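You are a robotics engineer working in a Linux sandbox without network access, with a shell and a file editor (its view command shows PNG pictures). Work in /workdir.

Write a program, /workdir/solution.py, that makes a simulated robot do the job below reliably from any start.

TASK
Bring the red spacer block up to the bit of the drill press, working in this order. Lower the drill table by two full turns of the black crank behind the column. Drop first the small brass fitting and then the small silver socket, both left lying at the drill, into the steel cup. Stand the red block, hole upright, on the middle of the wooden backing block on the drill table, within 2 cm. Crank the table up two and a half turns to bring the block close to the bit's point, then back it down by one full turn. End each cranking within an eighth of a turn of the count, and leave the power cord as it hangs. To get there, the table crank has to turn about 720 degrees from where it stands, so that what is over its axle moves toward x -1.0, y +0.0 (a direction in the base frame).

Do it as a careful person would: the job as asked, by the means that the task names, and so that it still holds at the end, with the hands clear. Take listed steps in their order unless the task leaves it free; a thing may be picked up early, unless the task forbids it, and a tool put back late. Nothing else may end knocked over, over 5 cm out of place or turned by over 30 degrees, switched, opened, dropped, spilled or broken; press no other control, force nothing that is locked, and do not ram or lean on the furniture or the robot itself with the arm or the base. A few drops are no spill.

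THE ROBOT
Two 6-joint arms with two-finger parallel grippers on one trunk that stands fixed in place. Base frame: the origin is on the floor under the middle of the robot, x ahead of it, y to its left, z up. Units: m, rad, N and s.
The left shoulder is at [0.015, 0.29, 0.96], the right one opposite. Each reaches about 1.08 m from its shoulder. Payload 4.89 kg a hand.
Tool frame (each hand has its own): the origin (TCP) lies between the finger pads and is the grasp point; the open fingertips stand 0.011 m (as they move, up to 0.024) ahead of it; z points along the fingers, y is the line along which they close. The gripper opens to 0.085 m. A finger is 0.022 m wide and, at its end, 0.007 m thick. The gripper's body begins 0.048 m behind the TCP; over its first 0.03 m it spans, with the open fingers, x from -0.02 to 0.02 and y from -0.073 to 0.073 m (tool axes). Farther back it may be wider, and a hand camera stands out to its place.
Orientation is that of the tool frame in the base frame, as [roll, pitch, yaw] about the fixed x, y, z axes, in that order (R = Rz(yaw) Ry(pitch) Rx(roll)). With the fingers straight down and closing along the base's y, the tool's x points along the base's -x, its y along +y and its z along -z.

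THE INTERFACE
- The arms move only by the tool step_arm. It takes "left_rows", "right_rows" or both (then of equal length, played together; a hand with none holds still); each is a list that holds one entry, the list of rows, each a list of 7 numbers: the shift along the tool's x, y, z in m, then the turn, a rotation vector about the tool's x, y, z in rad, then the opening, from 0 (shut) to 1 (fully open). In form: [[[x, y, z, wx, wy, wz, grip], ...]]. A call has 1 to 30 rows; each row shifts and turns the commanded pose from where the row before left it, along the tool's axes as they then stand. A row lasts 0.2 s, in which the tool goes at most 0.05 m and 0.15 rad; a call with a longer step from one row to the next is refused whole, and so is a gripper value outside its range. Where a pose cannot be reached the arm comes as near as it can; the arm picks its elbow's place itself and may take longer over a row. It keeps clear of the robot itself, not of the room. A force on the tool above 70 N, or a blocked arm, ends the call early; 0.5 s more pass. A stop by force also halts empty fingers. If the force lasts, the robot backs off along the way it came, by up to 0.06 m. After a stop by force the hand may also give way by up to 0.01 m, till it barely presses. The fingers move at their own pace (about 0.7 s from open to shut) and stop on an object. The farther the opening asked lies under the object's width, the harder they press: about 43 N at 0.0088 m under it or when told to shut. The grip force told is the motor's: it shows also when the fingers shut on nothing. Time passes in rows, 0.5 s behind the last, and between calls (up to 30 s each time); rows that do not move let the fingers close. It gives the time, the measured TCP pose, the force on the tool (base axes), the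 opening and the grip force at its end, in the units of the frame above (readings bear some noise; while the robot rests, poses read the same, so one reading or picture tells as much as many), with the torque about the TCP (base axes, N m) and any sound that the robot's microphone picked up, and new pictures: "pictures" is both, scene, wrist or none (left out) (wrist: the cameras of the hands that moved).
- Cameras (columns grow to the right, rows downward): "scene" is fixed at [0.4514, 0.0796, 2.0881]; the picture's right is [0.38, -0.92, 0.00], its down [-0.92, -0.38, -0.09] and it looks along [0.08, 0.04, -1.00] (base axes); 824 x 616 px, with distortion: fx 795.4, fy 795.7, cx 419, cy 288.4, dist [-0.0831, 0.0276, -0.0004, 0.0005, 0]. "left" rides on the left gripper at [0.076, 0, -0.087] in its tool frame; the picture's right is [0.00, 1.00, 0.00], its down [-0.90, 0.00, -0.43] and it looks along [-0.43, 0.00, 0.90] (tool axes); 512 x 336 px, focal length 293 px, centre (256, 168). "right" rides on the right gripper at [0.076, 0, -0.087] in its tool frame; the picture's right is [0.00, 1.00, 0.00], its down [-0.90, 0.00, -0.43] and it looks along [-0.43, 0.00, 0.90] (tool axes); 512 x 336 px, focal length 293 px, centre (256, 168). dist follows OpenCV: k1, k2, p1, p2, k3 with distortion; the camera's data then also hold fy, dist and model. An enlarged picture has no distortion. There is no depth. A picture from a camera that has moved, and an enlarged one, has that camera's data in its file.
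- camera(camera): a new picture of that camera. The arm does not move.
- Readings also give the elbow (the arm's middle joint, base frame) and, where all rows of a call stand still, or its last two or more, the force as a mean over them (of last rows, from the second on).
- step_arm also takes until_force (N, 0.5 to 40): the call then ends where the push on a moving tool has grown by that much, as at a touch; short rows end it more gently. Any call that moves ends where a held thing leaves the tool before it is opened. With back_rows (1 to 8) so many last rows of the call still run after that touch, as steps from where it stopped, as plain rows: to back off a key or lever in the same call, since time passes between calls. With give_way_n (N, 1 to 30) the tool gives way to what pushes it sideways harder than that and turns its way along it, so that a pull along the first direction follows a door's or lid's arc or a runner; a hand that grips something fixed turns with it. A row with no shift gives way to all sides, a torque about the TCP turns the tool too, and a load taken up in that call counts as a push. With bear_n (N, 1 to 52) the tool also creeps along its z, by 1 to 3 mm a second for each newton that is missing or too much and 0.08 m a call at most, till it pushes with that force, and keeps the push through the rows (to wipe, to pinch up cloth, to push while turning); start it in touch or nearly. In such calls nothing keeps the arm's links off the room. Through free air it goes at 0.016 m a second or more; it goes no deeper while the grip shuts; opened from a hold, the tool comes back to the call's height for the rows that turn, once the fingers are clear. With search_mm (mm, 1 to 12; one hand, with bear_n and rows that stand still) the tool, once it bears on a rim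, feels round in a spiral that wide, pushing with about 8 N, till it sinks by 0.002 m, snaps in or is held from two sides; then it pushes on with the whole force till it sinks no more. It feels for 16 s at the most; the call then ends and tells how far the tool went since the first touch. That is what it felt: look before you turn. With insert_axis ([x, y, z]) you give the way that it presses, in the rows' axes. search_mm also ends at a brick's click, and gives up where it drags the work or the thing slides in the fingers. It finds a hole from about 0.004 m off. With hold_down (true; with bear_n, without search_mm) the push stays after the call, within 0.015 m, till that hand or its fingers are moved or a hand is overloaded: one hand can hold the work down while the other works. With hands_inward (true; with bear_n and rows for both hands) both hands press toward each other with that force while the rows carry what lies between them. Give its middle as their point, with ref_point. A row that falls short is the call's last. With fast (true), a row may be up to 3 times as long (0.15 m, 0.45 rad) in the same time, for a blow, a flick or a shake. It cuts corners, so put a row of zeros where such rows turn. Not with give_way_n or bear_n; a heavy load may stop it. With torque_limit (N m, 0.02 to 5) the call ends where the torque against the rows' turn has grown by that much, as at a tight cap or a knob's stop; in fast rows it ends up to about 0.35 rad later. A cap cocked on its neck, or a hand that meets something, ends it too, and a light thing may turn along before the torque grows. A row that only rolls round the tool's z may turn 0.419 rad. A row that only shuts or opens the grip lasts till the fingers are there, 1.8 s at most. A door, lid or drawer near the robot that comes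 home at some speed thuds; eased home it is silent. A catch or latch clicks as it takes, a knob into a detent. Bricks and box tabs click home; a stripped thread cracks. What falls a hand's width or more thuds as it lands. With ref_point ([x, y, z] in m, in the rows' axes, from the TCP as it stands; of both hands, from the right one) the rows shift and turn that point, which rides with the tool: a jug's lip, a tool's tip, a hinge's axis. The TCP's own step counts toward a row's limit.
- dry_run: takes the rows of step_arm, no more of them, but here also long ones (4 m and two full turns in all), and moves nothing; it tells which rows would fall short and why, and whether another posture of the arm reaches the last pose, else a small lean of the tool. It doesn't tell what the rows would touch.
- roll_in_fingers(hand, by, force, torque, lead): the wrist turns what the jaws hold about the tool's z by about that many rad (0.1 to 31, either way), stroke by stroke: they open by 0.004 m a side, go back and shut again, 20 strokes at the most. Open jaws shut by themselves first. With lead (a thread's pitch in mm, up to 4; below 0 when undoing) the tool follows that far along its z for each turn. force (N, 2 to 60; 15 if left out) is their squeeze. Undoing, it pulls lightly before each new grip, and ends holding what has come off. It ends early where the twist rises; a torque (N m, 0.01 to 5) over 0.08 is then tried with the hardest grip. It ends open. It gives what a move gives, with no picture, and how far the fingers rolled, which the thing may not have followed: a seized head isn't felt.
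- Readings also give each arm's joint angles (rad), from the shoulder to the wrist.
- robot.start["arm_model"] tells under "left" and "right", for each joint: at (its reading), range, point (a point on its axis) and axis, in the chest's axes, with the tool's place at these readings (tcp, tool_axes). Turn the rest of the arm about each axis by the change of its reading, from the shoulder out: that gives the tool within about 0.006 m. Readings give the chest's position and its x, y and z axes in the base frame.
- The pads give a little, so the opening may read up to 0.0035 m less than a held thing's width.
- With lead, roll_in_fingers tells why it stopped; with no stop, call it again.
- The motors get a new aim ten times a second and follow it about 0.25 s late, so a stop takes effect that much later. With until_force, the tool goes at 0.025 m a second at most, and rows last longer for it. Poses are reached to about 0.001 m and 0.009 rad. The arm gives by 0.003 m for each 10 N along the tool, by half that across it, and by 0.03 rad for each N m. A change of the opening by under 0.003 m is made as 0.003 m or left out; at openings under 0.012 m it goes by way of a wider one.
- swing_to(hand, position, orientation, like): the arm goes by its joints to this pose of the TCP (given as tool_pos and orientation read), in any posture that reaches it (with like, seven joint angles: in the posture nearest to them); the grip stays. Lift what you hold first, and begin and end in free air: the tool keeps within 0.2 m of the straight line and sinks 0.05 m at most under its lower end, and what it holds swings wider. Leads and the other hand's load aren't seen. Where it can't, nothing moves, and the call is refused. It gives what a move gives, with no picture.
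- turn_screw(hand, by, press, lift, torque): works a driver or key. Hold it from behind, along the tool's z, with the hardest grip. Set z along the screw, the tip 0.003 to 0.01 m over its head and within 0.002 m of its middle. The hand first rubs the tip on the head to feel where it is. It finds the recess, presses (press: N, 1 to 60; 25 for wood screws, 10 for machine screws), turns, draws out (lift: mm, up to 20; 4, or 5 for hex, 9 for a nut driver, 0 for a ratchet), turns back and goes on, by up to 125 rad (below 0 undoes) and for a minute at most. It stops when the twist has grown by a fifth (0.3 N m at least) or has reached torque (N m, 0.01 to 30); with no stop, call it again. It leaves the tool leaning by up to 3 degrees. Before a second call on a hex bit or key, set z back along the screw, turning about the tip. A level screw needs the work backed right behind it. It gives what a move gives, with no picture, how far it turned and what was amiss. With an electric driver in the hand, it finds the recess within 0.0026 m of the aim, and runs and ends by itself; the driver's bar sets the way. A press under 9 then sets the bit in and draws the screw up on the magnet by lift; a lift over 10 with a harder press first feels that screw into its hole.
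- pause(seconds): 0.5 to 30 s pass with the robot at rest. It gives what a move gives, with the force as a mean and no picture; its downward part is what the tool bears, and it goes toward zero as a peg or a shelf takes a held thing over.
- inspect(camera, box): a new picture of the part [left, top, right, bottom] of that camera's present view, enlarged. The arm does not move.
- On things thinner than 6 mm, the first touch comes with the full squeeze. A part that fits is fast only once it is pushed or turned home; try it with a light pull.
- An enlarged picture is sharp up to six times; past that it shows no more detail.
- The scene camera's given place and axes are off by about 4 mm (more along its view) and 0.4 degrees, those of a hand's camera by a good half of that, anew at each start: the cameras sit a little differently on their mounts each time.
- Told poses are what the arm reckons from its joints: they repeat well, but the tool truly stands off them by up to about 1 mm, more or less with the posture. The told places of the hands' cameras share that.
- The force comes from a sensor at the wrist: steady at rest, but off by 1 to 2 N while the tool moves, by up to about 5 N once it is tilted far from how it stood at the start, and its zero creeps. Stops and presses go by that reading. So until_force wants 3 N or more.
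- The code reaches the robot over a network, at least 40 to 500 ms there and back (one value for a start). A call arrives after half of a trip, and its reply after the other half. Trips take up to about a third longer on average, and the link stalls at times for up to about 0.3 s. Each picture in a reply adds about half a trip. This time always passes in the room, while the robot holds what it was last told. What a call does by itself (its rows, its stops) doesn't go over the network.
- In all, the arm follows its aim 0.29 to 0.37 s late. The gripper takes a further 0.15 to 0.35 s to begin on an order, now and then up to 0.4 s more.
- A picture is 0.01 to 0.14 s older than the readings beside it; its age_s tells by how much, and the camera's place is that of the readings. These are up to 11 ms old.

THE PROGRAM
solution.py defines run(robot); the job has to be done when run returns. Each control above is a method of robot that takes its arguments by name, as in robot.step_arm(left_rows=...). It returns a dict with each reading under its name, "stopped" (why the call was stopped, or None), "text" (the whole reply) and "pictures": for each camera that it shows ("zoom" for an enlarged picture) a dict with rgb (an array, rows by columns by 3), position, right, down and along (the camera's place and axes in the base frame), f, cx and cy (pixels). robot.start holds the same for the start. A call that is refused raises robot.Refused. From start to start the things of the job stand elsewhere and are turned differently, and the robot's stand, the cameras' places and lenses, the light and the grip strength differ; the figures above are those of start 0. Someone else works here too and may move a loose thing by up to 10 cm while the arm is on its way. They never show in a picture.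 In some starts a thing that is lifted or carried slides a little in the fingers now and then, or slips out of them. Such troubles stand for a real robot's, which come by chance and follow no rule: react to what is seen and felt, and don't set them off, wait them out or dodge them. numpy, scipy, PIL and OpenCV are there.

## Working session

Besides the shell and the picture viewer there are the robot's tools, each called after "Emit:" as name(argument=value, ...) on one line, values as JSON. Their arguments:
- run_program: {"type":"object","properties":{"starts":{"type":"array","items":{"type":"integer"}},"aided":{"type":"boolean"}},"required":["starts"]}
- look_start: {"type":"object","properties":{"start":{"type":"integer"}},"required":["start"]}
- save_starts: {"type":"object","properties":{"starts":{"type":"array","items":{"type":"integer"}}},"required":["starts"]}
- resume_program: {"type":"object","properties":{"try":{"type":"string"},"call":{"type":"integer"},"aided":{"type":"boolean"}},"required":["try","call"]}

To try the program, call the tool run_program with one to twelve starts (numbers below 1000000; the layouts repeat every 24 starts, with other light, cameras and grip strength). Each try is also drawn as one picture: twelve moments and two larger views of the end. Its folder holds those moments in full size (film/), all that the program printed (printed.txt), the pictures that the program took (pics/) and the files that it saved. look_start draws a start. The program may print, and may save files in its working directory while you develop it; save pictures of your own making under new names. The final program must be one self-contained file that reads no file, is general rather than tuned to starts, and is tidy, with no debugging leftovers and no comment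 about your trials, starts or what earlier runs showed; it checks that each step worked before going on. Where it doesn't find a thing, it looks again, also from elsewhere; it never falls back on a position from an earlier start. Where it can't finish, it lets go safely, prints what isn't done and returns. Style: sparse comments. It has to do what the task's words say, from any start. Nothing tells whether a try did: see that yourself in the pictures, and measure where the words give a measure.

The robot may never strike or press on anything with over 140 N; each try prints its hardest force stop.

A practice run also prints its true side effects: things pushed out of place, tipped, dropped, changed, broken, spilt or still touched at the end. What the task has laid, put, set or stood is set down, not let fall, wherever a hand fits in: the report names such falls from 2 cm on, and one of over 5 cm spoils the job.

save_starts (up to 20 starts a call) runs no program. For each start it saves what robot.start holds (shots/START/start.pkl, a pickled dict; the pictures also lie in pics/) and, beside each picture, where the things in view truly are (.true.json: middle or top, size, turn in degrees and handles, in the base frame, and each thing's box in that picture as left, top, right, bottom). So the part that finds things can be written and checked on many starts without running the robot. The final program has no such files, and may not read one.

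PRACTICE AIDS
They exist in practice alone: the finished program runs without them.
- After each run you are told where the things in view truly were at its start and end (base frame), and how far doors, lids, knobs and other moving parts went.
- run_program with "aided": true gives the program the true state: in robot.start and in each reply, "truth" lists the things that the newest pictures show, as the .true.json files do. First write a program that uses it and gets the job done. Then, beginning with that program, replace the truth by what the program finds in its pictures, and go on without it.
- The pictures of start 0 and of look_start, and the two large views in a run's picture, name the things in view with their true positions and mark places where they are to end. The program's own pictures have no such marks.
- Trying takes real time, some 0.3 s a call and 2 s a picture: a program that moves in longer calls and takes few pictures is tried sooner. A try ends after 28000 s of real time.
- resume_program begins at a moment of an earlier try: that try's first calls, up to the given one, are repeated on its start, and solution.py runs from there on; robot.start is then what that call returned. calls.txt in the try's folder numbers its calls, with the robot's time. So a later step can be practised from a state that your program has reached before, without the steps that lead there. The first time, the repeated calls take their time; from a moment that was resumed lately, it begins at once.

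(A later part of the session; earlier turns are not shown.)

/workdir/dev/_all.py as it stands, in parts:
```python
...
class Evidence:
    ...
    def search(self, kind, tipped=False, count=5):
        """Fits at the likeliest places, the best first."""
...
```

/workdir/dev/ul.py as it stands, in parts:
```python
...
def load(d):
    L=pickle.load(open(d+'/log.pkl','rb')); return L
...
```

```bash
cd /workdir; cat src/40_grasps.py; cat src/30_motion.py
```

```text
SINK = 0.012
STAND_OFF, CRANK_STAND_OFF = 0.05, 0.075
ON_MIDDLE = Thing('block', np.zeros(2))


@dataclass
class Pick:
    score: float
    hand: Hand
    state: np.ndarray
    entry: np.ndarray
    span: float


def ways_to_grip(thing):
    """(width between the pads, headings, offset along the thing, cost) for each way of taking it."""
    along, across, _ = thing.size
    if thing.kind == 'socket':
        return [(along, np.arange(24) * TURN / 24, 0.0, 0.0)]
    if thing.kind == 'fitting':
        ways = [(across, 0, (0, 10, 20), (0.0, -0.007, 0.007), 0.0), (along, 90, (0, 7), (0.0,), 0.002),
                (0.026, 0, (33,), (0.0,), 0.006), (0.038, 0, (48,), (0.0,), 0.005), (along, 90, (22,), (0.0,), 0.008)]
    else:
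        ways = [(across, quarter, (0, 7), (0.0,), 0.0) for quarter in ((0,) if thing.tipped else (0, 90))]
    sides = [0] if thing.top_behind else [0, 180]
    return [(span, thing.yaw + rad(quarter + np.add.outer(sides, sorted({-skew, skew}))).ravel(), offset,
             cost + 0.00015 * skew + 0.15 * abs(offset))
            for span, quarter, skews, offsets, cost in ways for skew in skews for offset in offsets]


def set_on(states, thing, level):
    """Put the pads over the thing, their lowest corner just clear of the face that it stands or is to stand on."""
    thickness, gap = SIZES[thing.kind][2], 0.002 if thing.kind == 'fitting' else 0.0045
    x, z = (g.ravel() for g in np.meshgrid(np.linspace(-0.011, 0.011, 12), FINGER_REACH - np.linspace(0, 0.037, 19)))
    sin, cos = np.sin(states[:, 4:5]), np.cos(states[:, 4:5])
    ahead, down = (z * cos + x * sin, flat(states[:, 3])), (z * sin - x * cos, -UP)
    (deep, inward), (wide, sideways) = (ahead, down) if thing.tipped else (down, ahead)
    depth = thickness / 2 - gap - deep.max(1, keepdims=True)
    touching = deep + depth > -thickness / 2
    lead = (wide * touching).sum(1, keepdims=True) / touching.sum(1, keepdims=True)
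    states[:, :3] = thing.centre(level) + depth * inward - lead * sideways
    return states


def best_way_out(hand, state, distance):
    """(room, state) of the freest straight way from a state to one `distance` back or up."""
    options = []
    for slope in sorted({state[4], rad(20), rad(45), rad(70), rad(90)}):
        back = shifted(state, distance * (np.sin(slope) * UP - np.cos(slope) * flat(state[3])))
        room = min(hand.room_through([back, state]), replace(hand, sink=0.0, skip=()).room(back)[0] + 0.002)
        options.append((min(room, 0.012) - 0.001 * abs(slope - state[4]), back))
    return max(options, key=lambda option: option[0])


def find_picks(mover, name):
    """The best pick for each arm, side of the camera, tilt and way of gripping."""
    thing, level = mover.site.things[name], mover.site.level
    tilts = rad([20, 25, 30, 35, 40, 45, 50, 60, 70]) if name == 'block' else rad([25, 32, 39, 46, 55, 65, 80])
    groups = {}
    plays = (0.011, 0.0), (0.008, 0.0), (0.008, -0.003), (0.008, 0.003)
    for (span, headings, offset, cost), (play, aside) in itertools.product(ways_to_grip(thing), plays):
        states = set_on(states_grid(headings, tilts), thing, level)
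        states = shifted(states, offset * flat(thing.yaw) + aside * flat(states[:, 3] + np.pi / 2))
        for k, hand in enumerate(mover.hands(span + 2 * play, skip=(name,), sink=SINK)):
            rooms = hand.room(states)
            for state, room in zip(states[rooms > 0.002], rooms[rooms > 0.002]):
                penalty = (cost + 0.002 * abs(state[4] - rad(45)) + 0.001 * (state[5] > 0)
                           + 0.0005 * mover.switch_cost(hand) + 0.4 * (0.011 - play + abs(aside)))
                key = k, state[4], state[5], span
                groups.setdefault(key, []).append((min(room, 0.011) - penalty, penalty, hand, state, span))
    picks = []
    for group in sorted(groups.values(), key=lambda g: -max(c[0] for c in g))[:30]:
        found = []
        for score, penalty, hand, state, span in sorted(group, key=lambda c: -c[0])[:4]:
            room, entry = best_way_out(hand, state, STAND_OFF)
            if room > 0.002:
                found.append(Pick(min(score, room - penalty), hand, state, entry, span))
        picks += sorted(found, key=lambda pick: -pick.score)[:1]
    return sorted(picks, key=lambda pick: -pick.score)


def loaded(pick, name):
    """The pick's hand holding the thing, and the thing's middle in the tool frame."""
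    site = pick.hand.site
    balls, (position, axes) = site.things[name].balls(site.level), poses_of(pick.state)
    load = np.c_[(balls[:, :3] - position[0]) @ axes[0], balls[:, 3]]
    return replace(pick.hand, width=pick.span + 0.008, load=load, sink=0.0), load[:, :3].mean(0)


def find_drop(hand, middle, grasp):
    """(score, state, entry) for letting a held part go low in the cup's mouth."""
    site = hand.site
    cup = site.things['cup']
    rim = cup.foot + site.level + cup.size[2]
    states = states_grid(grasp[3] + rad(np.arange(-120, 121, 15)), rad([30, 40, 50, 60, 70, 80]), [grasp[5]])
    states[:, :3] = [*cup.xy, rim] - poses_of(states)[1] @ middle
    states = states[~np.isnan(hand.joints(*poses_of(states))[:, 0])]
    heights = np.repeat([-0.025, -0.015, -0.005, 0.005, 0.015, 0.025], len(states))
    states = shifted(np.tile(states, (6, 1)), heights[:, None] * UP)
    if not len(states):
        return None
    rooms = hand.room(states)
    scores = (np.minimum(rooms, 0.008) + 0.002 - 0.08 * (heights + 0.025) - 0.0015 * np.abs(states[:, 3] - grasp[3])
              - 0.001 * np.abs(states[:, 4] - grasp[4]))
    for k in np.argsort(-scores)[:25]:
        entry = shifted(states[k], UP * max(0.032 - heights[k], 0.01))
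        if rooms[k] > 0.003 and hand.room_through([entry, states[k]]) > max(rooms[k].clip(0, 0.008) - 0.002, 0.003):
            return scores[k], states[k], entry
    return None


def find_stand(hand, middle, grasp, goal):
    """(score, state, entry) for setting the held block down like `goal`."""
    site = hand.site
    offsets = np.array([(0, 0, 0)] + [r * flat(a) for r in (0.004, 0.008, 0.012) for a in np.arange(8) * TURN / 8])
    rolled = site.things['block'].tipped != goal.tipped      # half a roll of the slanted hand brings the near face up
    tilt, roll = (np.pi / 2 - grasp[4], grasp[5] + np.pi) if rolled else grasp[4:]
    swings = np.array([wrap(goal.yaw + np.pi - grasp[3])]) if goal.tipped else rad(np.arange(-105, 106, 15))
    states = states_grid(grasp[3] + swings, [tilt], [roll])
    states[:, :3] = goal.centre(site.level) - poses_of(states)[1] @ middle
    states = shifted(np.repeat(states, len(offsets), 0), np.tile(offsets, (len(states), 1)))
    misses = np.resize(length(offsets), len(states))
    low = replace(hand, sink=SINK)
    rooms = np.minimum(low.room(states), low.room(shifted(states, UP * 0.008)))
    scores = np.minimum(rooms, 0.008) + 0.003 - 0.5 * misses - 0.001 * np.abs(states[:, 3] - grasp[3])
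    empty = replace(low, load=None)
    k = next((k for k in np.argsort(-scores)[:5]
              if rooms[k] > 0.003 and best_way_out(empty, states[k], STAND_OFF)[0] > 0.002), None)
    if k is None:
        return None
    wrist = hand.arm.side * hand.joints(*poses_of([grasp, states[k]]))[:, 5]
    if rolled and wrist[1] < wrist[0]:
        states[k, 5] -= TURN
    entries = shifted(np.tile(states[k], (4, 1)), np.outer([0.008, 0.012, 0.016, 0.02], UP))
    free = np.minimum.accumulate(low.room(entries)) >= min(rooms[k], 0.009)
    return scores[k], states[k], entries[max(free.sum() - 1, 0)]


def places_to_rise(site, start, entry):
    """Places on the backing block that are clear of its edges and of the cup, the best first, then the start's."""
    half = np.array(SIZES['wood'][:2]) / 2
    xy = np.r_[[start[:2]], list(itertools.product(np.arange(-0.06, 0.061, 0.015), np.arange(-0.075, 0.076, 0.015)))]
    clear = np.minimum((half - np.abs(xy)).min(1), 2 * (length(xy - site.things['cup'].xy) - CUP_RIM))
    scores = np.minimum(clear, 0.055) - 0.15 * (length(xy - start[:2]) + length(xy - entry[:2]))
    wanted = start[2] > WOOD_TOP + site.level and entry[2] > start[2] + 0.03
    return [xy[k] for k in np.argsort(-scores)[:40] if wanted and scores[k] > scores[0]] + [start[:2]]


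def plan_carry(mover, hand, start, entry):
    """A way for a held thing that stays over the table and no higher than it must."""
    top, needed = max(start[2], entry[2]), min(0.009, hand.room(np.array([start, entry])).min() - 0.001)
    for xy in places_to_rise(hand.site, start, entry):
        route = [start, np.r_[xy, start[2:]], np.r_[xy, top, start[3:]], entry]
        if hand.room_through(route) >= needed:
            return route
    low = np.array([-0.13, -0.1, start[2], min(start[3], entry[3]) - 0.5, rad(20), start[5]])
    high = np.array([0.08, 0.1, top + 0.015, max(start[3], entry[3]) + 0.5, rad(80), start[5]])
    if start[5] != entry[5]:
        high[2] += 0.03
    elif start[4] == entry[4]:
        low[4] = high[4] = start[4]
    return hand.carry_route(start, entry, low, high, mover.rng)


def find_lift(hand, state):
    """(room, state) just off the surface: straight up, or away from what is overhead or what the thing lies against."""
    lifts = [(0.008 * UP, 0.0), (0.035 * UP, 0.003)] + [(0.006 * UP + 0.012 * out, 0.002) for out in ring(12)]
    hand = replace(hand, sink=SINK)
    slack, options = max(0.004 - hand.room(state)[0], 0.0), []
    for lift, cost in lifts:
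        way = [state, shifted(state, lift)]
        room = min(hand.room_through(way) + slack, hand.room(way[1])[0], replace(hand, load=None).room_through(way))
        options.append((min(room, 0.01) - cost, way[1]))
        if room > 0.008:
            break
    return max(options, key=lambda option: option[0])


def plan_transfer(mover, name, rest=ON_MIDDLE):
    """The pick, the way with the thing in hand and the state in which it is let go; or None."""
    find_goal = partial(find_stand, goal=rest) if name == 'block' else find_drop
    picks, plans, failed = find_picks(mover, name), [], []

    def posture(pick):
        return pick.hand.arm, pick.state[5]

    while picks or plans:
        if picks and (len(plans) < 6 or picks[0].score > sorted(plan[0] for plan in plans)[-3] - 0.002):
            pick = picks.pop(0)
            hand, middle = loaded(pick, name)
            room, lifted = find_lift(hand, pick.state)
            goal = find_goal(hand, middle, pick.state) if room > -0.002 else None
            if goal:
                plans.append((min(pick.score, goal[0], room) + 0.3 * (pick.score + goal[0]), pick, hand, lifted, goal))
            continue
        scores = [score - 0.001 * failed.count(posture(pick)) for score, pick, *_ in plans]
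        _, pick, hand, lifted, (_, state, entry) = plans.pop(np.argmax(scores))
        route = plan_carry(mover, hand, lifted, entry)
        if route:
            return pick, route, state
        failed.append(posture(pick))
    return None


def plan_in_turn(mover, names):
    """Plans for as many of the things as can be moved one after the other."""
    things, plans = mover.site.things, []
    mover.site.things = dict(things)
    for name in names:
        plan = plan_transfer(mover, name)
        if plan is None:
            break
        plans.append(plan)
        del mover.site.things[name]
    mover.site.things = things
    return plans


def plan_turn_over(mover):
    """The plan for laying an overturned block on its side, and where, so that it can be stood up from behind."""
    things, hands = mover.site.things, mover.hands(0.062, skip=('block',), sink=SINK)
    block = things['block']
    rests = [Thing('block', np.array([x, y]), yaw, tipped=True, top_behind=True)
             for x in (-0.053, -0.03) for y in (-0.07, -0.035, 0.0, 0.035) for yaw in np.arange(24) * TURN / 24]

    def room(rest):
        states = set_on(states_grid([rest.yaw, rest.yaw + np.pi], rad([30, 40, 50, 60])), rest, mover.site.level)
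        return np.max([hand.room(states) for hand in hands], 0).reshape(2, -1).max(1).min()

    for rest in sorted(rests, key=room, reverse=True)[:8]:
        things['block'] = rest
        way_back = plan_transfer(mover, 'block')
        things['block'] = block
        plan = plan_transfer(mover, 'block', rest) if way_back else None
        if plan:
            return plan, rest
    return None


def cup_path(site, goal):
    """Turns and foot places that take the cup to `goal`, its rim dipping under the bit if it stands round it."""
    cup = site.things['cup']
    out = np.r_[(goal - BIT) / length(goal - BIT), 0.0]
    rim, edge = cup.size[2] * UP - CUP_RIM * out, -CUP_FOOT * out
    first, last = cup.xy + rim[:2], goal + rim[:2]
    keys = [(*first, 0, 0), (*first, 0, 0.004), (*last, 0, 0.004)]
    if length(cup.xy - BIT) < CUP_RIM:
        keys[2:2] = [(*BIT - 0.022 * out[:2], rad(36), 0.004), (*last, rad(36), 0.004)]
    keys = subdivide(np.array(keys), np.array([1, 1, 0.07, 1]), 0.004)
    turns = Rotation.from_rotvec(keys[:, 2:3] * np.cross(out, UP)).as_matrix()
    return turns, np.c_[keys[:, :2] - (turns @ rim)[:, :2], cup.foot + site.level + keys[:, 3] - (turns @ edge)[:, 2]]


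def plan_cup_move(mover, goal):
    """The pick and the tool's poses that take the cup to `goal`; or None."""
    site = mover.site
    cup = site.things['cup']
    shell = np.array([(CUP_FOOT + (CUP_RIM - CUP_FOOT) * s) * flat(a) + s * cup.size[2] * UP
                      for s in np.linspace(0, 1, 7) for a in np.arange(24) * TURN / 24])
    turns, feet = cup_path(site, goal)
    clear = site.distance(feet[:, None] + shell @ turns.transpose(0, 2, 1), ('cup',), 0.02).min(1)
    if clear.min() < min(0.004, clear[0] - 0.001):
        return None
    states = states_grid(np.arange(24) * TURN / 24, rad([10, 20, 30, 40]))
    states[:, :3] = [*cup.xy, cup.foot + site.level + 0.045]
    options = []
    for hand in mover.hands(FULL_OPEN):
        for state in states[hand.room(states) > 0.003]:
            position, axes = poses_of(state)
            path = feet + turns @ (position[0] - feet[0]), turns @ axes[0]
            room = replace(hand, width=0.068, skip=('cup',)).room_along(path[0][::3], path[1][::3])
            if room > 0.004:
                options.append((min(room, 0.012) - 0.001 * (state[5] > 0), hand, state, path))
    for score, hand, state, path in sorted(options, key=lambda option: -option[0])[:10]:
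        room, entry = best_way_out(hand, state, STAND_OFF + 0.02)
        if room > 0.003:
            return Pick(score, hand, state, entry, 0.067), path
    return None


def plan_room(mover, names, possible, home):
    """(goal, pick, path) for the cup, near its home, that lets more than `possible` things be moved; or None."""
    things = mover.site.things
    cup, best, tried = things['cup'], None, [things['cup'].xy]
    goals = np.concatenate([home + shift * ring(24)[:, :2] for shift in (0.015, 0.022, 0.03, 0.038, 0.045)])
    goals = goals[(np.abs(goals) < (0.056, 0.08)).all(1) & (length(goals - BIT) > 0.044)]
    for goal in goals[np.argsort(2 * np.maximum(length(goals - home), 0.03) - length(goals))]:
        move = plan_cup_move(mover, goal) if length(np.array(tried) - goal).min() > 0.012 else None
        if move is None:
            continue
        tried.append(goal)
        things['cup'] = replace(cup, xy=goal)
        count = len(plan_in_turn(mover, names))
        things['cup'] = cup
        if count > possible:
            possible, best = count, (goal, *move)
        if possible == len(names):
            break
    return best


class Blocked(Exception):
    """An attempt ended early; another may do after a new look."""


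def states_grid(headings, tilts, rolls=(0.0, np.pi)):
    angles = np.array(list(itertools.product(headings, tilts, rolls)))
    return np.c_[np.zeros((len(angles), 3)), angles]


class Mover:
    """Carries out collision-checked moves of both arms."""

    def __init__(self, robot):
        self.robot = robot
        self.arms = [Arm(name, robot.start) for name in ('left', 'right')]
        self.rng = np.random.default_rng(0)
        self.site = None
        self.parked = {}
        self.body_margin = 0.036
        self.active = None
        self.trail = []
        self.knocks = 0

    def other(self, arm):
        return self.arms[1 - self.arms.index(arm)]

    def hand(self, arm, width=None, **options):
        """The arm as it is now, beside the other arm."""
        return Hand(self.site, arm, arm.width if width is None else width, other=self.other(arm),
                    body_margin=self.body_margin, **options)

    def hands(self, width, **options):
        return [Hand(self.site, arm, width, body_margin=self.body_margin, **options) for arm in self.arms]

    def switch_cost(self, hand):
        return hand.arm is not self.active

    def state(self, arm):
        return state_of(self.site.from_base(arm.pose[0]), self.site.axes.T @ arm.pose[1])

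    def play(self, arm, positions, axes, openings=None, held=False, **options):
        """One row for each pose (base frame); `held` if the hand is bound to something. Raises Blocked."""
        openings = np.broadcast_to(arm.opening if openings is None else openings, len(positions))
        self.parked.pop(arm.name, None)
        for part in np.array_split(np.arange(len(positions)), (len(positions) + 29) // 30):
            if not held:
                arm.take_up_drift()
            rows, aim = [], arm.aim
            for k in part:
                rows.append([*(positions[k] - aim[0]) @ aim[1], *Rotation.from_matrix(aim[1].T @ axes[k]).as_rotvec(),
                             np.clip(openings[k] / FULL_OPEN, 0, 1)])
                aim = positions[k], axes[k]
            order = {arm.name + '_rows': [np.array(rows).tolist()]}
            try:
                if len(rows) > 12 and 'fall short' in self.robot.dry_run(**order)['text']:
                    self.body_margin += 0.005
                    raise Blocked(f'the {arm.name} arm would fall short')
                reply = self.robot.step_arm(**order, **options)
            except self.robot.Refused as refusal:
                raise Blocked(str(refusal)) from refusal
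            for each in self.arms:
                each.read(reply)
            arm.aim, arm.opening = aim, openings[part[-1]]
            stopped = reply['stopped'] or length(arm.pose[0] - aim[0]) > (0.025 if held else 0.012)
            done = part[:length(positions[part] - arm.pose[0]).argmin()] if stopped else part
            self.trail += [(positions[k], axes[k]) for k in done]
            if stopped:
                arm.aim = arm.pose
                self.knocks += any(words in (reply['stopped'] or '') for words in ('passed its limit', 'was blocked'))
                raise Blocked(reply['stopped'] or f'the {arm.name} arm fell short')

    def glide(self, arm, positions, axes, pace=0.012, then=None, **options):
        """Through poses of the drill's frame, at `pace` metres a row at most, `then` to an opening."""
        keys = [arm.aim, *zip(self.site.to_base(positions), self.site.axes @ axes)]
        poses = []
        for (p0, r0), (p1, r1) in zip(keys[:-1], keys[1:]):
            turn = Rotation.from_matrix(r0.T @ r1).as_rotvec()
            n = int(max(length(p1 - p0) / pace, length(turn) / min(0.12, 7 * pace))) + 1
            poses += [(p0 + (p1 - p0) * s, r0 @ Rotation.from_rotvec(turn * s).as_matrix())
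                      for s in np.arange(1, n + 1) / n]
        openings = [arm.opening] * len(poses)
        if then is not None:
            poses += poses[-1:] * 2
            openings += [arm.opening, then]
        self.play(arm, *map(np.array, zip(*poses)), openings, **options)

    def slide(self, arm, states, pace=0.012, **options):
        """Through states, resting for a row at each so that no corner is cut."""
        legs = [subdivide([a, b], STATE_SCALE, 0.98 * pace)[1:] for a, b in zip(states[:-1], states[1:])]
        dense = np.concatenate([part for leg in legs for part in (leg, leg[-1:])])[:-1]
        self.glide(arm, *poses_of(dense), pace=pace, **options)

    def grip(self, arm, width):
        self.play(arm, arm.aim[0][None], arm.aim[1][None], width, held=True)
        return arm.width

    def set_down(self, arm, height):
        """Sink till the load is borne, to that height at most; False if there was no touch."""
        state = self.state(arm)
        try:
            self.slide(arm, [state, np.r_[state[:2], height, state[3:]]], pace=0.002, until_force=4)
        except Blocked:
            return True
        return False

    def retrace(self, arm):
        if self.trail:
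            positions, axes = map(np.array, zip(*self.trail[::-1]))
            self.glide(arm, self.site.from_base(positions), self.site.axes.T @ axes, until_force=12)

    def back_out(self, arm, skip, distance):
        """Straight away from the things in `skip`, as far as the arm can."""
        state, hand = self.state(arm), self.hand(arm, skip=skip, sink=SINK)
        for share in (1.0, 0.6, 0.3):
            room, back = best_way_out(hand, state, share * distance)
            if room > -0.5:
                self.slide(arm, [state, back])
                return

    def posture(self, hand):
        """The commanded joint angles, after a small step if they lie beyond the range that is planned in."""
        arm = hand.arm
        position, axes = arm.aim
        steps = np.r_[np.zeros((1, 6)), self.rng.normal(size=(600, 6)) * np.repeat([0.008, 0.05], 3)]
        positions, turned = position + steps[:, :3], axes @ Rotation.from_rotvec(steps[:, 3:]).as_matrix()
        q = arm.inverse(positions, turned)
        if not np.isnan(q[0]).any():
            return q[0]
        scores = np.minimum(hand.room_at(q), 0.02) - 0.5 * length(steps * STATE_SCALE)
        k = scores.argmax()
        if scores[k] < -0.5:
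            raise Blocked(f'the {arm.name} arm is beyond its range')
        self.glide(arm, self.site.from_base(positions[k:k + 1]), self.site.axes.T @ turned[k:k + 1], 0.004,
                   until_force=10)
        return q[k]

    def travel(self, arm, goal):
        """Take the empty hand to a posture, slowly where it passes close to something."""
        hand = self.hand(arm)
        route = hand.joint_route(self.posture(hand), goal, self.rng)
        if route is None:
            raise Blocked(f'no free way for the {arm.name} arm')
        rows = []
        for a, b in zip(route[:-1], route[1:]):
            q = subdivide([a, b], JOINT_SCALE, 0.002)
            position, axes, links = arm.forward(q)
            room = ndimage.minimum_filter1d(hand.room_at(q[::4]), 9).repeat(4)[1:len(q)]
            turn = length(Rotation.from_matrix(axes[1:] @ axes[:-1].transpose(0, 2, 1)).as_rotvec())
            way = np.maximum(length(np.diff(position, axis=0)), length(np.diff(links, axis=0)).max(1))
            cost = np.maximum.reduce([way / np.clip(0.7 * room, 0.012, 0.036), turn / 0.115,
                                      np.abs(np.diff(q, axis=0)).max(1) / 0.2])
            spent = np.r_[0, np.cumsum(cost)]
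            marks = np.linspace(0, spent[-1], int(spent[-1]) + 2)[1:]
            rows += [a + (b - a) * s for s in np.interp(marks, spent, np.linspace(0, 1, len(q)))] + [b]
        self.play(arm, *arm.forward(np.array(rows[:-1]))[:2])

    def park(self, arm):
        """Fold the arm up over its base, as far from the work as there is room."""
        if arm.name in self.parked:
            return
        q = np.array([(swing, -0.55, 1.65, 1.1, np.pi / 2, np.clip(arm.q[5], -1.5, 1.5))
                      for swing in np.arange(-0.9, 0.95, 0.15)])
        hand = self.hand(arm)
        away = length(self.site.from_base(arm.forward(q)[0])[:, :2] - (-0.25, 0.1))
        self.travel(arm, q[np.argmax(10 * np.minimum(hand.room_at(q), 0.04) + 0.5 * np.minimum(away, 0.45)
                                     - 0.03 * np.abs(q[:, 0]))])
        self.parked[arm.name] = True

    def reach(self, hand, positions, axes):
        """Bring a planned hand to a pose of the drill's frame, with its opening."""
        arm, goal = hand.arm, hand.joints(positions, axes)[0]
        if np.isnan(goal).any():
            raise Blocked(f'out of reach of the {arm.name} arm')
        if self.knocks > 2:
            raise Failure('the arms keep meeting something unseen')
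        self.park(self.other(arm))
        self.active = arm
        if hand.width < arm.width - 0.003:
            self.grip(arm, hand.width)
        self.travel(arm, goal)
        if abs(hand.width - arm.width) > 0.003:
            self.grip(arm, hand.width)
```

```bash
cd /workdir; ls runs | tail -20; cat runs/022_start406/printed.txt | tail -80
```

```text
018_start358
018_start359
019_start353
020_start353
021_start360
021_start363
021_start367
021_start370
021_start371
021_start376
021_start382
021_start383
022_start387
022_start389
022_start391
022_start395
022_start396
022_start402
022_start403
022_start406
0.39 0.28 0.33 0.41 0.40 0.32 turn; keep; stand_block miss 11; 0.19 0.23 0.16 0.14 0.06 0.04 last True
strokes 17 maxF [ 7. 11.  4.]
```

```bash
cd /workdir; cat dev/calls.py dev/show.py dev/ul.py; ls runs/022_start406; python3 - <<'E'
import pickle,numpy as np
np.set_printoptions(precision=3,suppress=True)
L=pickle.load(open('runs/022_start406/log.pkl','rb'))
for i,l in enumerate(L):
    print(i,l['label'],l['call'],l['arm'],{k:(np.round(v[0]*1000).tolist(),round(np.degrees(v[1])),v[3]) for k,v in l['things'].items() if k in('block','cup')})
print(L[-1]['site'][:2])
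E
```

```text
import pickle,sys,numpy as np
np.set_printoptions(precision=4,suppress=True,linewidth=200)
T,EV=pickle.load(open(f'/workdir/runs/{sys.argv[1]}/text.pkl','rb'))
for i in range(int(sys.argv[2]),int(sys.argv[3])):
    k,kw,r=T[i]
    if k!='step_arm': print(i+1,k); continue
    a='left' if 'left_rows' in kw else 'right'; rows=np.array(kw[a+'_rows'][0])
    print(i+1,a[0],len(rows),'g%.4f'%(rows[-1,6]*0.085),kw.get('until_force',''),np.array(r[a+'_tool_pos']),'w',r[a+'_width'],'F',r[a+'_contact_force'],r[a+'_gripper_force'],(r['stopped'] or '')[:60])
import sys,pickle; sys.path.insert(0,'/workdir/dev')
from wire import grid
import numpy as np,cv2
ims=[]
for a in sys.argv[3:]:
    d,lab,ks=a.split(':')
    L=[l for l in pickle.load(open(f'/workdir/runs/{d}/log.pkl','rb')) if l['label'].startswith(lab)]
    for k in ks.split(','):
        im=L[int(k)]['picture']['rgb']; s=float(sys.argv[2]); im=cv2.resize(im,None,fx=s,fy=s,interpolation=cv2.INTER_CUBIC)
        cv2.putText(im,f'{d} {L[int(k)]["label"]} {k}',(3,12),0,0.45,(255,255,0)); ims.append(im)
grid(ims,int(sys.argv[1]))
exec(open('/workdir/dev/v1.py').read().split("if __name__")[0])
def load(d):
    L=pickle.load(open(d+'/log.pkl','rb')); return L
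def uview(l,ref=None):
    xy,yaw,mounts=(ref or l)['site']; s=Site(xy,yaw); v=view_of(l); v.settle(s,mounts[('left','right').index(l['arm'])]); return v
def uthings(l): return {k:Thing(k,*t) for k,t in l['things'].items()}
def groups(L):
    """surveys: (views' logs, next log)"""
    out=[];cur=[]
    for l in L+[None]:
        if l is not None and l['label']=='survey' and (not cur or l['call']-cur[-1]['call']<13): cur.append(l); continue
        if cur: out.append((cur,l))
        cur=[l] if l is not None and l['label']=='survey' else []
    return out
class R: pass
def mover_at(d,l,things):
    r=R(); r.start=start_of(int(re.search(r'start(\d+)',d)[1])%24); m=Mover(r); m.site=s=Site(*l['site'][:2]); s.crank=l['crank']; s.things.update(things); m.active=m.arms[0]; return m
calls.txt
film
film.png
log.pkl
pics
printed.txt
solution.py
text.pkl
0 survey 4 right {}
1 survey 11 right {}
2 survey 16 left {}
3 find_crank 21 left {'cup': ([18.0, -16.0], 0, False), 'block': ([-124.0, 28.0], 92, False)}
4 find_crank 79 left {'cup': ([18.0, -16.0], 0, False), 'block': ([-124.0, 28.0], 92, False)}
5 check_level 88 right {'cup': ([18.0, -16.0], 0, False), 'block': ([-124.0, 28.0], 92, False)}
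6 survey 90 right {'cup': ([18.0, -16.0], 0, False), 'block': ([-124.0, 28.0], 92, False)}
7 survey 95 right {'cup': ([18.0, -16.0], 0, False), 'block': ([-124.0, 28.0], 92, False)}
8 survey 102 left {'cup': ([18.0, -16.0], 0, False), 'block': ([-124.0, 28.0], 92, False)}
9 confirm 109 right {'cup': ([18.0, -16.0], 0, False), 'block': ([-124.0, 28.0], 2, False)}
10 survey 120 right {'cup': ([39.0, -37.0], 0, False), 'block': ([-124.0, 28.0], 2, False)}
11 survey 125 right {'cup': ([39.0, -37.0], 0, False), 'block': ([-124.0, 28.0], 2, False)}
12 survey 130 left {'cup': ([39.0, -37.0], 0, False), 'block': ([-124.0, 28.0], 2, False)}
13 confirm 138 right {'cup': ([40.0, -37.0], 0, False), 'block': ([-125.0, 28.0], 2, False)}
14 confirm 145 right {'cup': ([40.0, -37.0], 0, False), 'block': ([-125.0, 28.0], 2, False)}
15 survey 152 right {'cup': ([40.0, -37.0], 0, False), 'block': ([-125.0, 28.0], 2, False)}
16 survey 157 right {'cup': ([40.0, -37.0], 0, False), 'block': ([-125.0, 28.0], 2, False)}
17 survey 162 left {'cup': ([40.0, -37.0], 0, False), 'block': ([-125.0, 28.0], 2, False)}
18 confirm 170 right {'cup': ([41.0, -37.0], 0, False), 'block': ([-124.0, 28.0], 92, False)}
19 confirm 175 right {'cup': ([41.0, -37.0], 0, False), 'block': ([-124.0, 28.0], 92, False)}
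20 survey 182 right {'cup': ([41.0, -37.0], 0, False), 'block': ([-124.0, 28.0], 92, False)}
21 survey 187 right {'cup': ([41.0, -37.0], 0, False), 'block': ([-124.0, 28.0], 92, False)}
22 survey 192 left {'cup': ([41.0, -37.0], 0, False), 'block': ([-124.0, 28.0], 92, False)}
23 block_faces 197 left {'cup': ([41.0, -37.0], 0, False), 'block': ([-125.0, 28.0], 2, False)}
24 block_faces 205 right {'cup': ([41.0, -37.0], 0, False), 'block': ([-125.0, 28.0], 2, False)}
25 confirm 212 left {'cup': ([41.0, -37.0], 0, False), 'block': ([-125.0, 28.0], 2, False)}
26 confirm 230 right {'cup': ([41.0, -37.0], 0, False), 'block': ([-57.0, -70.0], 105, True)}
27 survey 243 right {'cup': ([41.0, -37.0], 0, False), 'block': ([-8.0, 8.0], 180, False)}
28 survey 248 right {'cup': ([41.0, -37.0], 0, False), 'block': ([-8.0, 8.0], 180, False)}
29 survey 256 left {'cup': ([41.0, -37.0], 0, False), 'block': ([-8.0, 8.0], 180, False)}
30 block_faces 261 left {'cup': ([41.0, -37.0], 0, False), 'block': ([-9.0, 7.0], -1, False)}
31 block_faces 271 right {'cup': ([41.0, -37.0], 0, False), 'block': ([-9.0, 7.0], -1, False)}
32 block_faces 279 right {'cup': ([41.0, -37.0], 0, False), 'block': ([-9.0, 7.0], -1, False)}
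33 confirm 286 left {'cup': ([41.0, -37.0], 0, False), 'block': ([-9.0, 7.0], -1, False)}
34 confirm 303 right {'cup': ([41.0, -37.0], 0, False), 'block': ([-57.0, -70.0], 105, True)}
35 survey 316 right {'cup': ([41.0, -37.0], 0, False), 'block': ([-8.0, 8.0], 180, False)}
36 survey 321 right {'cup': ([41.0, -37.0], 0, False), 'block': ([-8.0, 8.0], 180, False)}
37 survey 327 left {'cup': ([41.0, -37.0], 0, False), 'block': ([-8.0, 8.0], 180, False)}
38 block_faces 332 left {'cup': ([41.0, -37.0], 0, False), 'block': ([-8.0, 7.0], -1, False)}
39 block_faces 340 right {'cup': ([41.0, -37.0], 0, False), 'block': ([-8.0, 7.0], -1, False)}
40 block_faces 348 right {'cup': ([41.0, -37.0], 0, False), 'block': ([-8.0, 7.0], -1, False)}
(array([ 0.819, -0.039]), np.float64(0.0023688407365238637))
```

```bash
cd /workdir; python3 dev/show.py 3 1 022_start406:survey:-3,-2,-1 022_start406:block_faces:-3,-2,-1; python3 dev/calls.py 022_start406 318 350
```

```text
319 dry_run
320 r 25 g0.0850  [ 0.6726 -0.0391  1.2106] w 0.0853 F [1.2, -0.2, -0.6] 0.1 
321 camera
322 dry_run
323 r 17 g0.0850  [ 0.2881 -0.2845  1.2606] w 0.0853 F [-0.2, -0.1, 0.3] 0.0 
324 dry_run
325 l 25 g0.0620  [0.7146 0.0651 1.2113] w 0.0623 F [-1.7, -0.1, -1.5] 0.1 
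326 l 1 g0.0850  [0.7148 0.0652 1.211 ] w 0.0853 F [-1.2, -0.1, -1.7] 0.0 
327 camera
328 dry_run
329 l 27 g0.0850  [ 0.7441 -0.0145  1.1769] w 0.0853 F [-1.3, -0.9, -1.8] 0.2 
330 dry_run
331 l 26 g0.0850  [ 0.729  -0.0624  1.1649] w 0.0853 F [-0.8, -2.0, -1.9] 0.1 
332 camera
333 inspect
334 dry_run
335 l 26 g0.0850  [0.3223 0.4372 1.2582] w 0.0853 F [0.2, 0.0, -0.9] 0.0 
336 dry_run
337 r 17 g0.0850  [ 0.6019 -0.1878  1.2273] w 0.0853 F [0.6, 1.0, -1.2] 0.1 
338 dry_run
339 r 17 g0.0850  [ 0.7628 -0.1177  1.1397] w 0.0853 F [0.7, 2.0, -1.3] 0.1 
340 camera
341 inspect
342 dry_run
343 r 22 g0.0850  [ 0.7988 -0.2992  1.4581] w 0.0853 F [0.9, -0.2, -1.2] 0.0 
344 dry_run
345 r 22 g0.0850  [ 0.6812 -0.1753  1.4572] w 0.0853 F [1.3, -1.0, -0.5] 0.1 
346 dry_run
347 r 22 g0.0850  [0.7484 0.0206 1.1712] w 0.0853 F [0.7, -2.2, 0.0] 0.0 
348 camera
349 inspectTraceback (most recent call last):
  File "/workdir/dev/calls.py", line 5, in <module>
    k,kw,r=T[i]
           ~^^^
IndexError: list index out of range
```

View /workdir/dev/v.png

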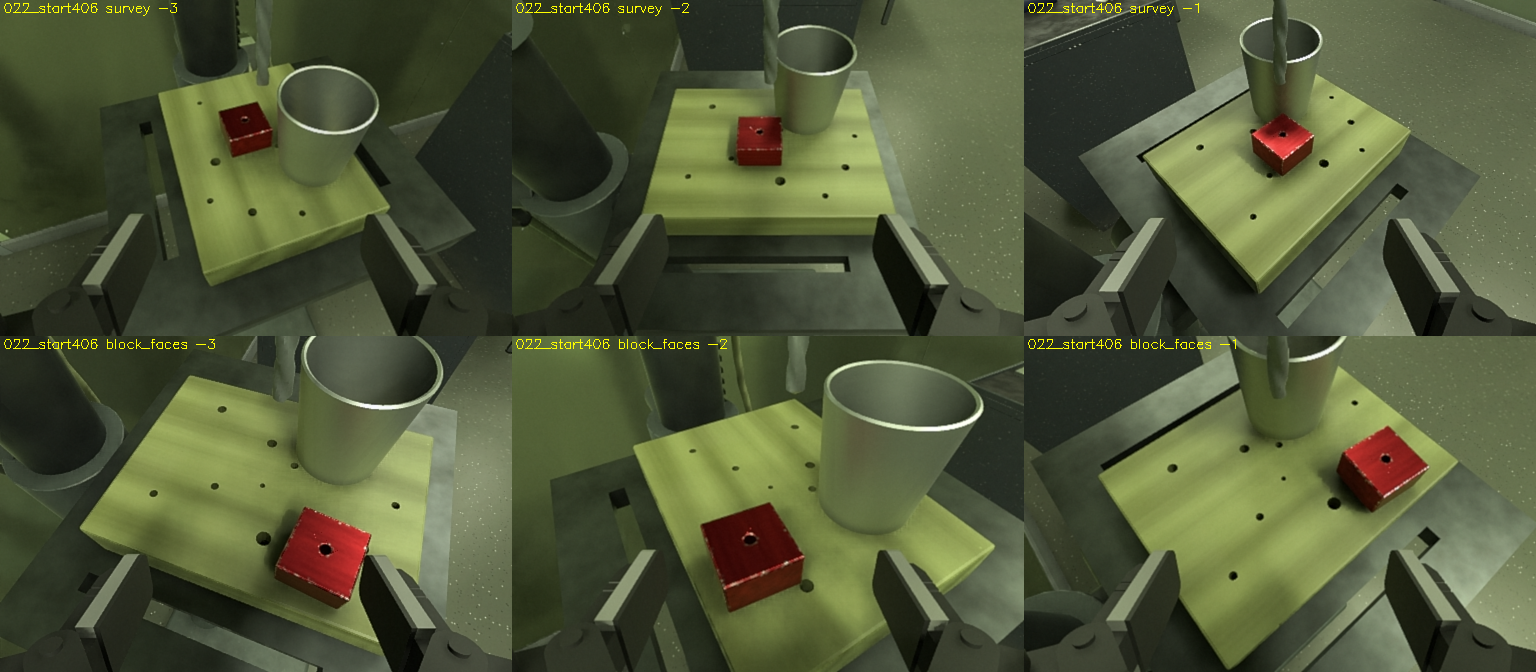

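```bash
cd /workdir; sed -n 1,140p src/10_geometry.py; cat runs/022_start403/printed.txt; python3 - <<'E'
import pickle,numpy as np
np.set_printoptions(precision=3,suppress=True)
for s in (403,395):
  L=pickle.load(open(f'runs/022_start{s}/log.pkl','rb'))
  for i,l in list(enumerate(L))[16:40]:
    print(i,l['label'],l['call'],l['arm'],{k:(np.round(v[0]*1000).tolist(),round(np.degrees(v[1])),v[3]) for k,v in l['things'].items() if k in('block','cup')})
  print(L[-1]['site'][:2])
E
```

```text
"""Drill press job: lower the table, clear two parts into the cup, set the spacer under the bit, raise the table.

Plans are made in the drill's frame: origin on the floor under the middle of the backing block,
y toward the column, z up. Heights of things on the table are given for the table's first level.
"""
import itertools
from contextlib import suppress
from dataclasses import dataclass, replace
from functools import partial

import cv2
import numpy as np
from scipy import ndimage, optimize
from scipy.spatial.transform import Rotation

UP = np.array([0.0, 0.0, 1.0])
TURN = 2 * np.pi
rad = np.radians

TABLE_TOP, WOOD_TOP = 1.093, 1.131
TABLE_LOW, TABLE_HIGH = np.array([-0.156, -0.141]), np.array([0.166, 0.151])
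SLOTS = [((-0.113, -0.071), (-0.099, 0.105)), ((0.109, -0.071), (0.123, 0.105))]
BIT, BIT_TIP, BIT_RADIUS = np.array([0.004, -0.001]), 1.170, 0.005
COLUMN = np.array([0.004, 0.219])
AXLE, CRANK_RADIUS, HANDLE_RADIUS = np.array([-0.016, 0.387, 1.07]), 0.08, 0.011
HANDLE_END, LEAD = 0.398, 0.015
SIZES = {'wood': (0.16, 0.21, 0.038), 'cup': (0.072, 0.072, 0.075), 'fitting': (0.044, 0.015, 0.013),
         'socket': (0.022, 0.022, 0.028), 'block': (0.04, 0.04, 0.025)}
CUP_FOOT, CUP_RIM = 0.031, 0.035
HELD_WIDTHS = {'fitting': [(0.011, 0.019), (0.039, 0.049)], 'socket': [(0.019, 0.037)],
               'block': [(0.036, 0.045)], 'cup': [(0.063, 0.072)]}

FULL_OPEN, TOOL_LENGTH, FINGER_REACH = 0.085, 0.242, 0.0245
CAMERA_AT = np.array([0.076, 0.0, -0.087])
CAMERA_PITCH = rad(25.4)


class Failure(Exception):
    """A step can't be done."""


def turn_about(axis, angle):
    angle = np.asarray(angle, float)
    i, j = (axis + 1) % 3, (axis + 2) % 3
    m = np.zeros(angle.shape + (3, 3))
    m[..., axis, axis] = 1
    m[..., i, i] = m[..., j, j] = np.cos(angle)
    m[..., j, i] = np.sin(angle)
    m[..., i, j] = -np.sin(angle)
    return m


def wrap(angle, period=TURN):
    return (angle + period / 2) % period - period / 2


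def length(v):
    return np.sqrt((np.asarray(v) ** 2).sum(-1))


def flat(heading):
    return np.stack([np.cos(heading), np.sin(heading), np.zeros_like(heading)], -1)


def ring(count):
    return flat(np.arange(count) * TURN / count)


def corners(low, high):
    return np.array(list(itertools.product(*zip(low, high))), float)


def attitude(heading, tilt, roll):
    """Tool axes with the fingers `tilt` below level; roll 0 has the hand's camera on top."""
    ahead = np.array([[0.0, 0, 1], [0, -1, 0], [1, 0, 0]])
    return turn_about(2, heading) @ turn_about(1, tilt) @ ahead @ turn_about(2, roll)


def poses_of(states):
    """States are rows of x, y, z, heading, tilt, roll."""
    states = np.atleast_2d(states)
    return states[:, :3], attitude(*states[:, 3:].T)


def state_of(position, axes):
    x, y, z = axes[:, 2]
    heading, tilt = np.arctan2(y, x), np.arctan2(-z, np.hypot(x, y))
    rest = attitude(heading, tilt, 0.0).T @ axes
    return np.r_[position, heading, tilt, np.arctan2(rest[1, 0], rest[0, 0])]


def shifted(state, shift):
    return state + np.concatenate([shift, np.zeros_like(shift)], -1)


def subdivide(points, scale, step):
    out = [points[0][None]]
    for a, b in zip(points[:-1], points[1:]):
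        n = max(1, int(np.ceil(length((b - a) * scale) / step)))
        out.append(np.linspace(a, b, n + 1)[1:])
    return np.concatenate(out)


@dataclass
class Thing:
    """A loose thing; `foot` is the height of what it stands on, for the table's first level."""
    kind: str
    xy: np.ndarray
    yaw: float = 0.0
    foot: float = WOOD_TOP
    tipped: bool = False
    top_behind: bool = False      # it is tipped and its top is known to face against its yaw

    @property
    def size(self):
        a, b, c = SIZES[self.kind]
        return np.array((c, b, a) if self.tipped else (a, b, c))

    def centre(self, level):
        return np.array([*self.xy, self.foot + level + self.size[2] / 2])

    def vertices(self, level, margin=0.0):
        """Corners of a convex body with the thing's outline."""
        half = self.size / 2 + margin
        if self.kind == 'block':
            points = corners(-half, half)
        elif self.kind == 'cup':
            points = np.r_[CUP_FOOT * ring(16) - half * UP, (CUP_RIM + 0.001) * ring(16) + half * UP]
        elif self.kind == 'socket':
            points = np.r_[ring(12) - 0.6 * UP, ring(12) + UP] * half     # its foot mirrors what it stands on
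        else:
            section = ring(6) * (1, 2 / np.sqrt(3), 0)
            points = np.roll(np.r_[section - UP, section + UP], 1, 1) * half
        return points @ turn_about(2, self.yaw).T + self.centre(level)

    def balls(self, level):
        radius = min(self.size.min() / 2 + 0.001, 0.007)
        spans = [np.linspace(radius - s / 2, s / 2 - radius, int(np.ceil(s / 0.016))) for s in self.size]
        grid = np.array(list(itertools.product(*spans))) * (self.size > 0.016)
        return np.c_[grid @ turn_about(2, self.yaw).T + self.centre(level), np.full(len(grid), radius + 0.001)]
0.36 0.29 0.40 0.34 0.37 0.33 turn; #271 stand_block[]: the block has been moved
#285 stand_block[]: no way to move the block
#302 stand_block[]: no way to move the block
#319 stand_block[]: no way to move the block
#336 stand_block[]: no way to move the block
#353 stand_block[]: no way to move the block
#370 stand_block[]: no way to move the block
solution.py", line 1955, in run | File "solution.py", line 1889, in run | ile "solution.py", line 1989, in job_run | File "solution.py", line 1931, in repeat | File "solution.py", line 1866, in repeat <run_path>.Failure: no way to move the block
strokes 17 maxF [ 7. 11.  5.]
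16 survey 154 right {'cup': ([53.0, 74.0], 0, False), 'block': ([-125.0, 28.0], 0, False)}
17 survey 159 right {'cup': ([53.0, 74.0], 0, False), 'block': ([-125.0, 28.0], 0, False)}
18 survey 164 left {'cup': ([53.0, 74.0], 0, False), 'block': ([-125.0, 28.0], 0, False)}
19 block_faces 169 left {'cup': ([54.0, 75.0], 0, False), 'block': ([-125.0, 28.0], 2, False)}
20 block_faces 177 right {'cup': ([54.0, 75.0], 0, False), 'block': ([-125.0, 28.0], 2, False)}
21 confirm 184 left {'cup': ([54.0, 75.0], 0, False), 'block': ([-125.0, 28.0], 2, False)}
22 confirm 199 right {'cup': ([54.0, 75.0], 0, False), 'block': ([-53.0, -35.0], 105, True)}
23 survey 217 right {'cup': ([54.0, 75.0], 0, False), 'block': ([-0.0, 0.0], 263, False)}
24 survey 222 right {'cup': ([54.0, 75.0], 0, False), 'block': ([-0.0, 0.0], 263, False)}
25 survey 230 left {'cup': ([54.0, 75.0], 0, False), 'block': ([-0.0, 0.0], 263, False)}
26 block_faces 235 left {'cup': ([54.0, 74.0], 0, False), 'block': ([0.0, -1.0], 81, False)}
27 block_faces 243 right {'cup': ([54.0, 74.0], 0, False), 'block': ([0.0, -1.0], 81, False)}
28 block_faces 249 right {'cup': ([54.0, 74.0], 0, False), 'block': ([0.0, -1.0], 81, False)}
29 confirm 256 left {'cup': ([54.0, 74.0], 0, False), 'block': ([0.0, -1.0], 81, False)}
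30 confirm 271 right {'cup': ([54.0, 74.0], 0, False), 'block': ([-53.0, -35.0], 465, True)}
31 survey 274 right {'cup': ([54.0, 74.0], 0, False), 'block': ([-53.0, -35.0], 465, True)}
32 survey 279 right {'cup': ([54.0, 74.0], 0, False), 'block': ([-53.0, -35.0], 465, True)}
33 survey 285 left {'cup': ([54.0, 74.0], 0, False), 'block': ([-53.0, -35.0], 465, True)}
34 survey 292 right {'cup': ([54.0, 75.0], 0, False), 'block': ([31.0, -48.0], 102, True)}
35 survey 297 right {'cup': ([54.0, 75.0], 0, False), 'block': ([31.0, -48.0], 102, True)}
36 survey 302 left {'cup': ([54.0, 75.0], 0, False), 'block': ([31.0, -48.0], 102, True)}
37 survey 309 right {'cup': ([54.0, 75.0], 0, False), 'block': ([31.0, -48.0], 102, True)}
38 survey 314 right {'cup': ([54.0, 75.0], 0, False), 'block': ([31.0, -48.0], 102, True)}
39 survey 319 left {'cup': ([54.0, 75.0], 0, False), 'block': ([31.0, -48.0], 102, True)}
(array([ 0.87, -0.04]), np.float64(0.00015019168720530984))
16 survey 155 right {'cup': ([53.0, 75.0], 0, False), 'block': ([-125.0, 28.0], 2, False)}
17 survey 160 right {'cup': ([53.0, 75.0], 0, False), 'block': ([-125.0, 28.0], 2, False)}
18 survey 168 left {'cup': ([53.0, 75.0], 0, False), 'block': ([-125.0, 28.0], 2, False)}
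19 block_faces 173 left {'cup': ([53.0, 75.0], 0, False), 'block': ([-125.0, 28.0], 92, False)}
20 block_faces 181 right {'cup': ([53.0, 75.0], 0, False), 'block': ([-125.0, 28.0], 92, False)}
21 confirm 188 left {'cup': ([53.0, 75.0], 0, False), 'block': ([-125.0, 28.0], 92, False)}
22 confirm 203 right {'cup': ([53.0, 75.0], 0, False), 'block': ([-53.0, -35.0], 465, True)}
23 survey 221 right {'cup': ([53.0, 75.0], 0, False), 'block': ([-0.0, 0.0], 623, False)}
24 survey 226 right {'cup': ([53.0, 75.0], 0, False), 'block': ([-0.0, 0.0], 623, False)}
25 survey 232 left {'cup': ([53.0, 75.0], 0, False), 'block': ([-0.0, 0.0], 623, False)}
26 confirm 242 right {'cup': ([53.0, 76.0], 0, False), 'block': ([6.0, 16.0], 83, True)}
27 survey 258 right {'cup': ([53.0, 76.0], 0, False), 'block': ([-0.0, 0.0], 218, False)}
28 survey 263 right {'cup': ([53.0, 76.0], 0, False), 'block': ([-0.0, 0.0], 218, False)}
29 survey 268 left {'cup': ([53.0, 76.0], 0, False), 'block': ([-0.0, 0.0], 218, False)}
30 block_faces 273 left {'cup': ([54.0, 76.0], 0, False), 'block': ([4.0, 1.0], 38, False)}
31 block_faces 276 left {'cup': ([54.0, 76.0], 0, False), 'block': ([4.0, 1.0], 38, False)}
(array([ 0.869, -0.039]), np.float64(0.0030851283097654016))
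```

```bash
cd /workdir; python3 - <<'E'
import pickle,numpy as np,glob,re,os
for d in sorted(glob.glob('runs/*')):
    f=d+'/log.pkl'
    if not os.path.exists(f) or int(d[5:8])<10: continue
    try: L=pickle.load(open(f,'rb'))
    except Exception as e: continue
    c=[l['things']['cup'][0] for l in L if 'things' in l and 'cup' in l['things']]
    if not c: continue
    s=np.linalg.norm(c[-1]-c[0])
    if s>0.008:
        n=int(re.search(r'start(\d+)',d)[1]); print(d,n%24,np.round(c[0]*1000),np.round(c[-1]*1000),round(s*1000), 'crank',round(np.degrees(L[-1]['crank'])))
E
```

```text
runs/014_start250 10 [51. 30.] [59. 20.] 14 crank -179
runs/014_start262 22 [ 18. -16.] [ 35. -37.] 27 crank -178
runs/015_start264 0 [53. 76.] [51. 65.] 11 crank -179
runs/016_start295 7 [42. 65.] [47. 73.] 9 crank -178
runs/016_start310 22 [ 17. -15.] [ 34. -36.] 27 crank -179
runs/017_start318 6 [20. 53.] [52. 65.] 34 crank -179
runs/017_start319 7 [43. 66.] [16. 73.] 28 crank -179
runs/017_start328 16 [47. 71.] [19. 79.] 29 crank -178
runs/017_start330 18 [ 43. -49.] [ 50. -80.] 32 crank -179
runs/017_start333 21 [54. 75.] [51. 68.] 8 crank -719
runs/017_start334 22 [ 17. -16.] [ 38. -38.] 30 crank -178
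runs/018_start358 22 [ 17. -16.] [ 41. -38.] 33 crank -179
runs/021_start371 11 [54. 76.] [38. 57.] 25 crank -719
runs/021_start382 22 [ 17. -16.] [ 42. -36.] 32 crank -718
runs/022_start406 22 [ 18. -16.] [ 41. -37.] 31 crank -719
```

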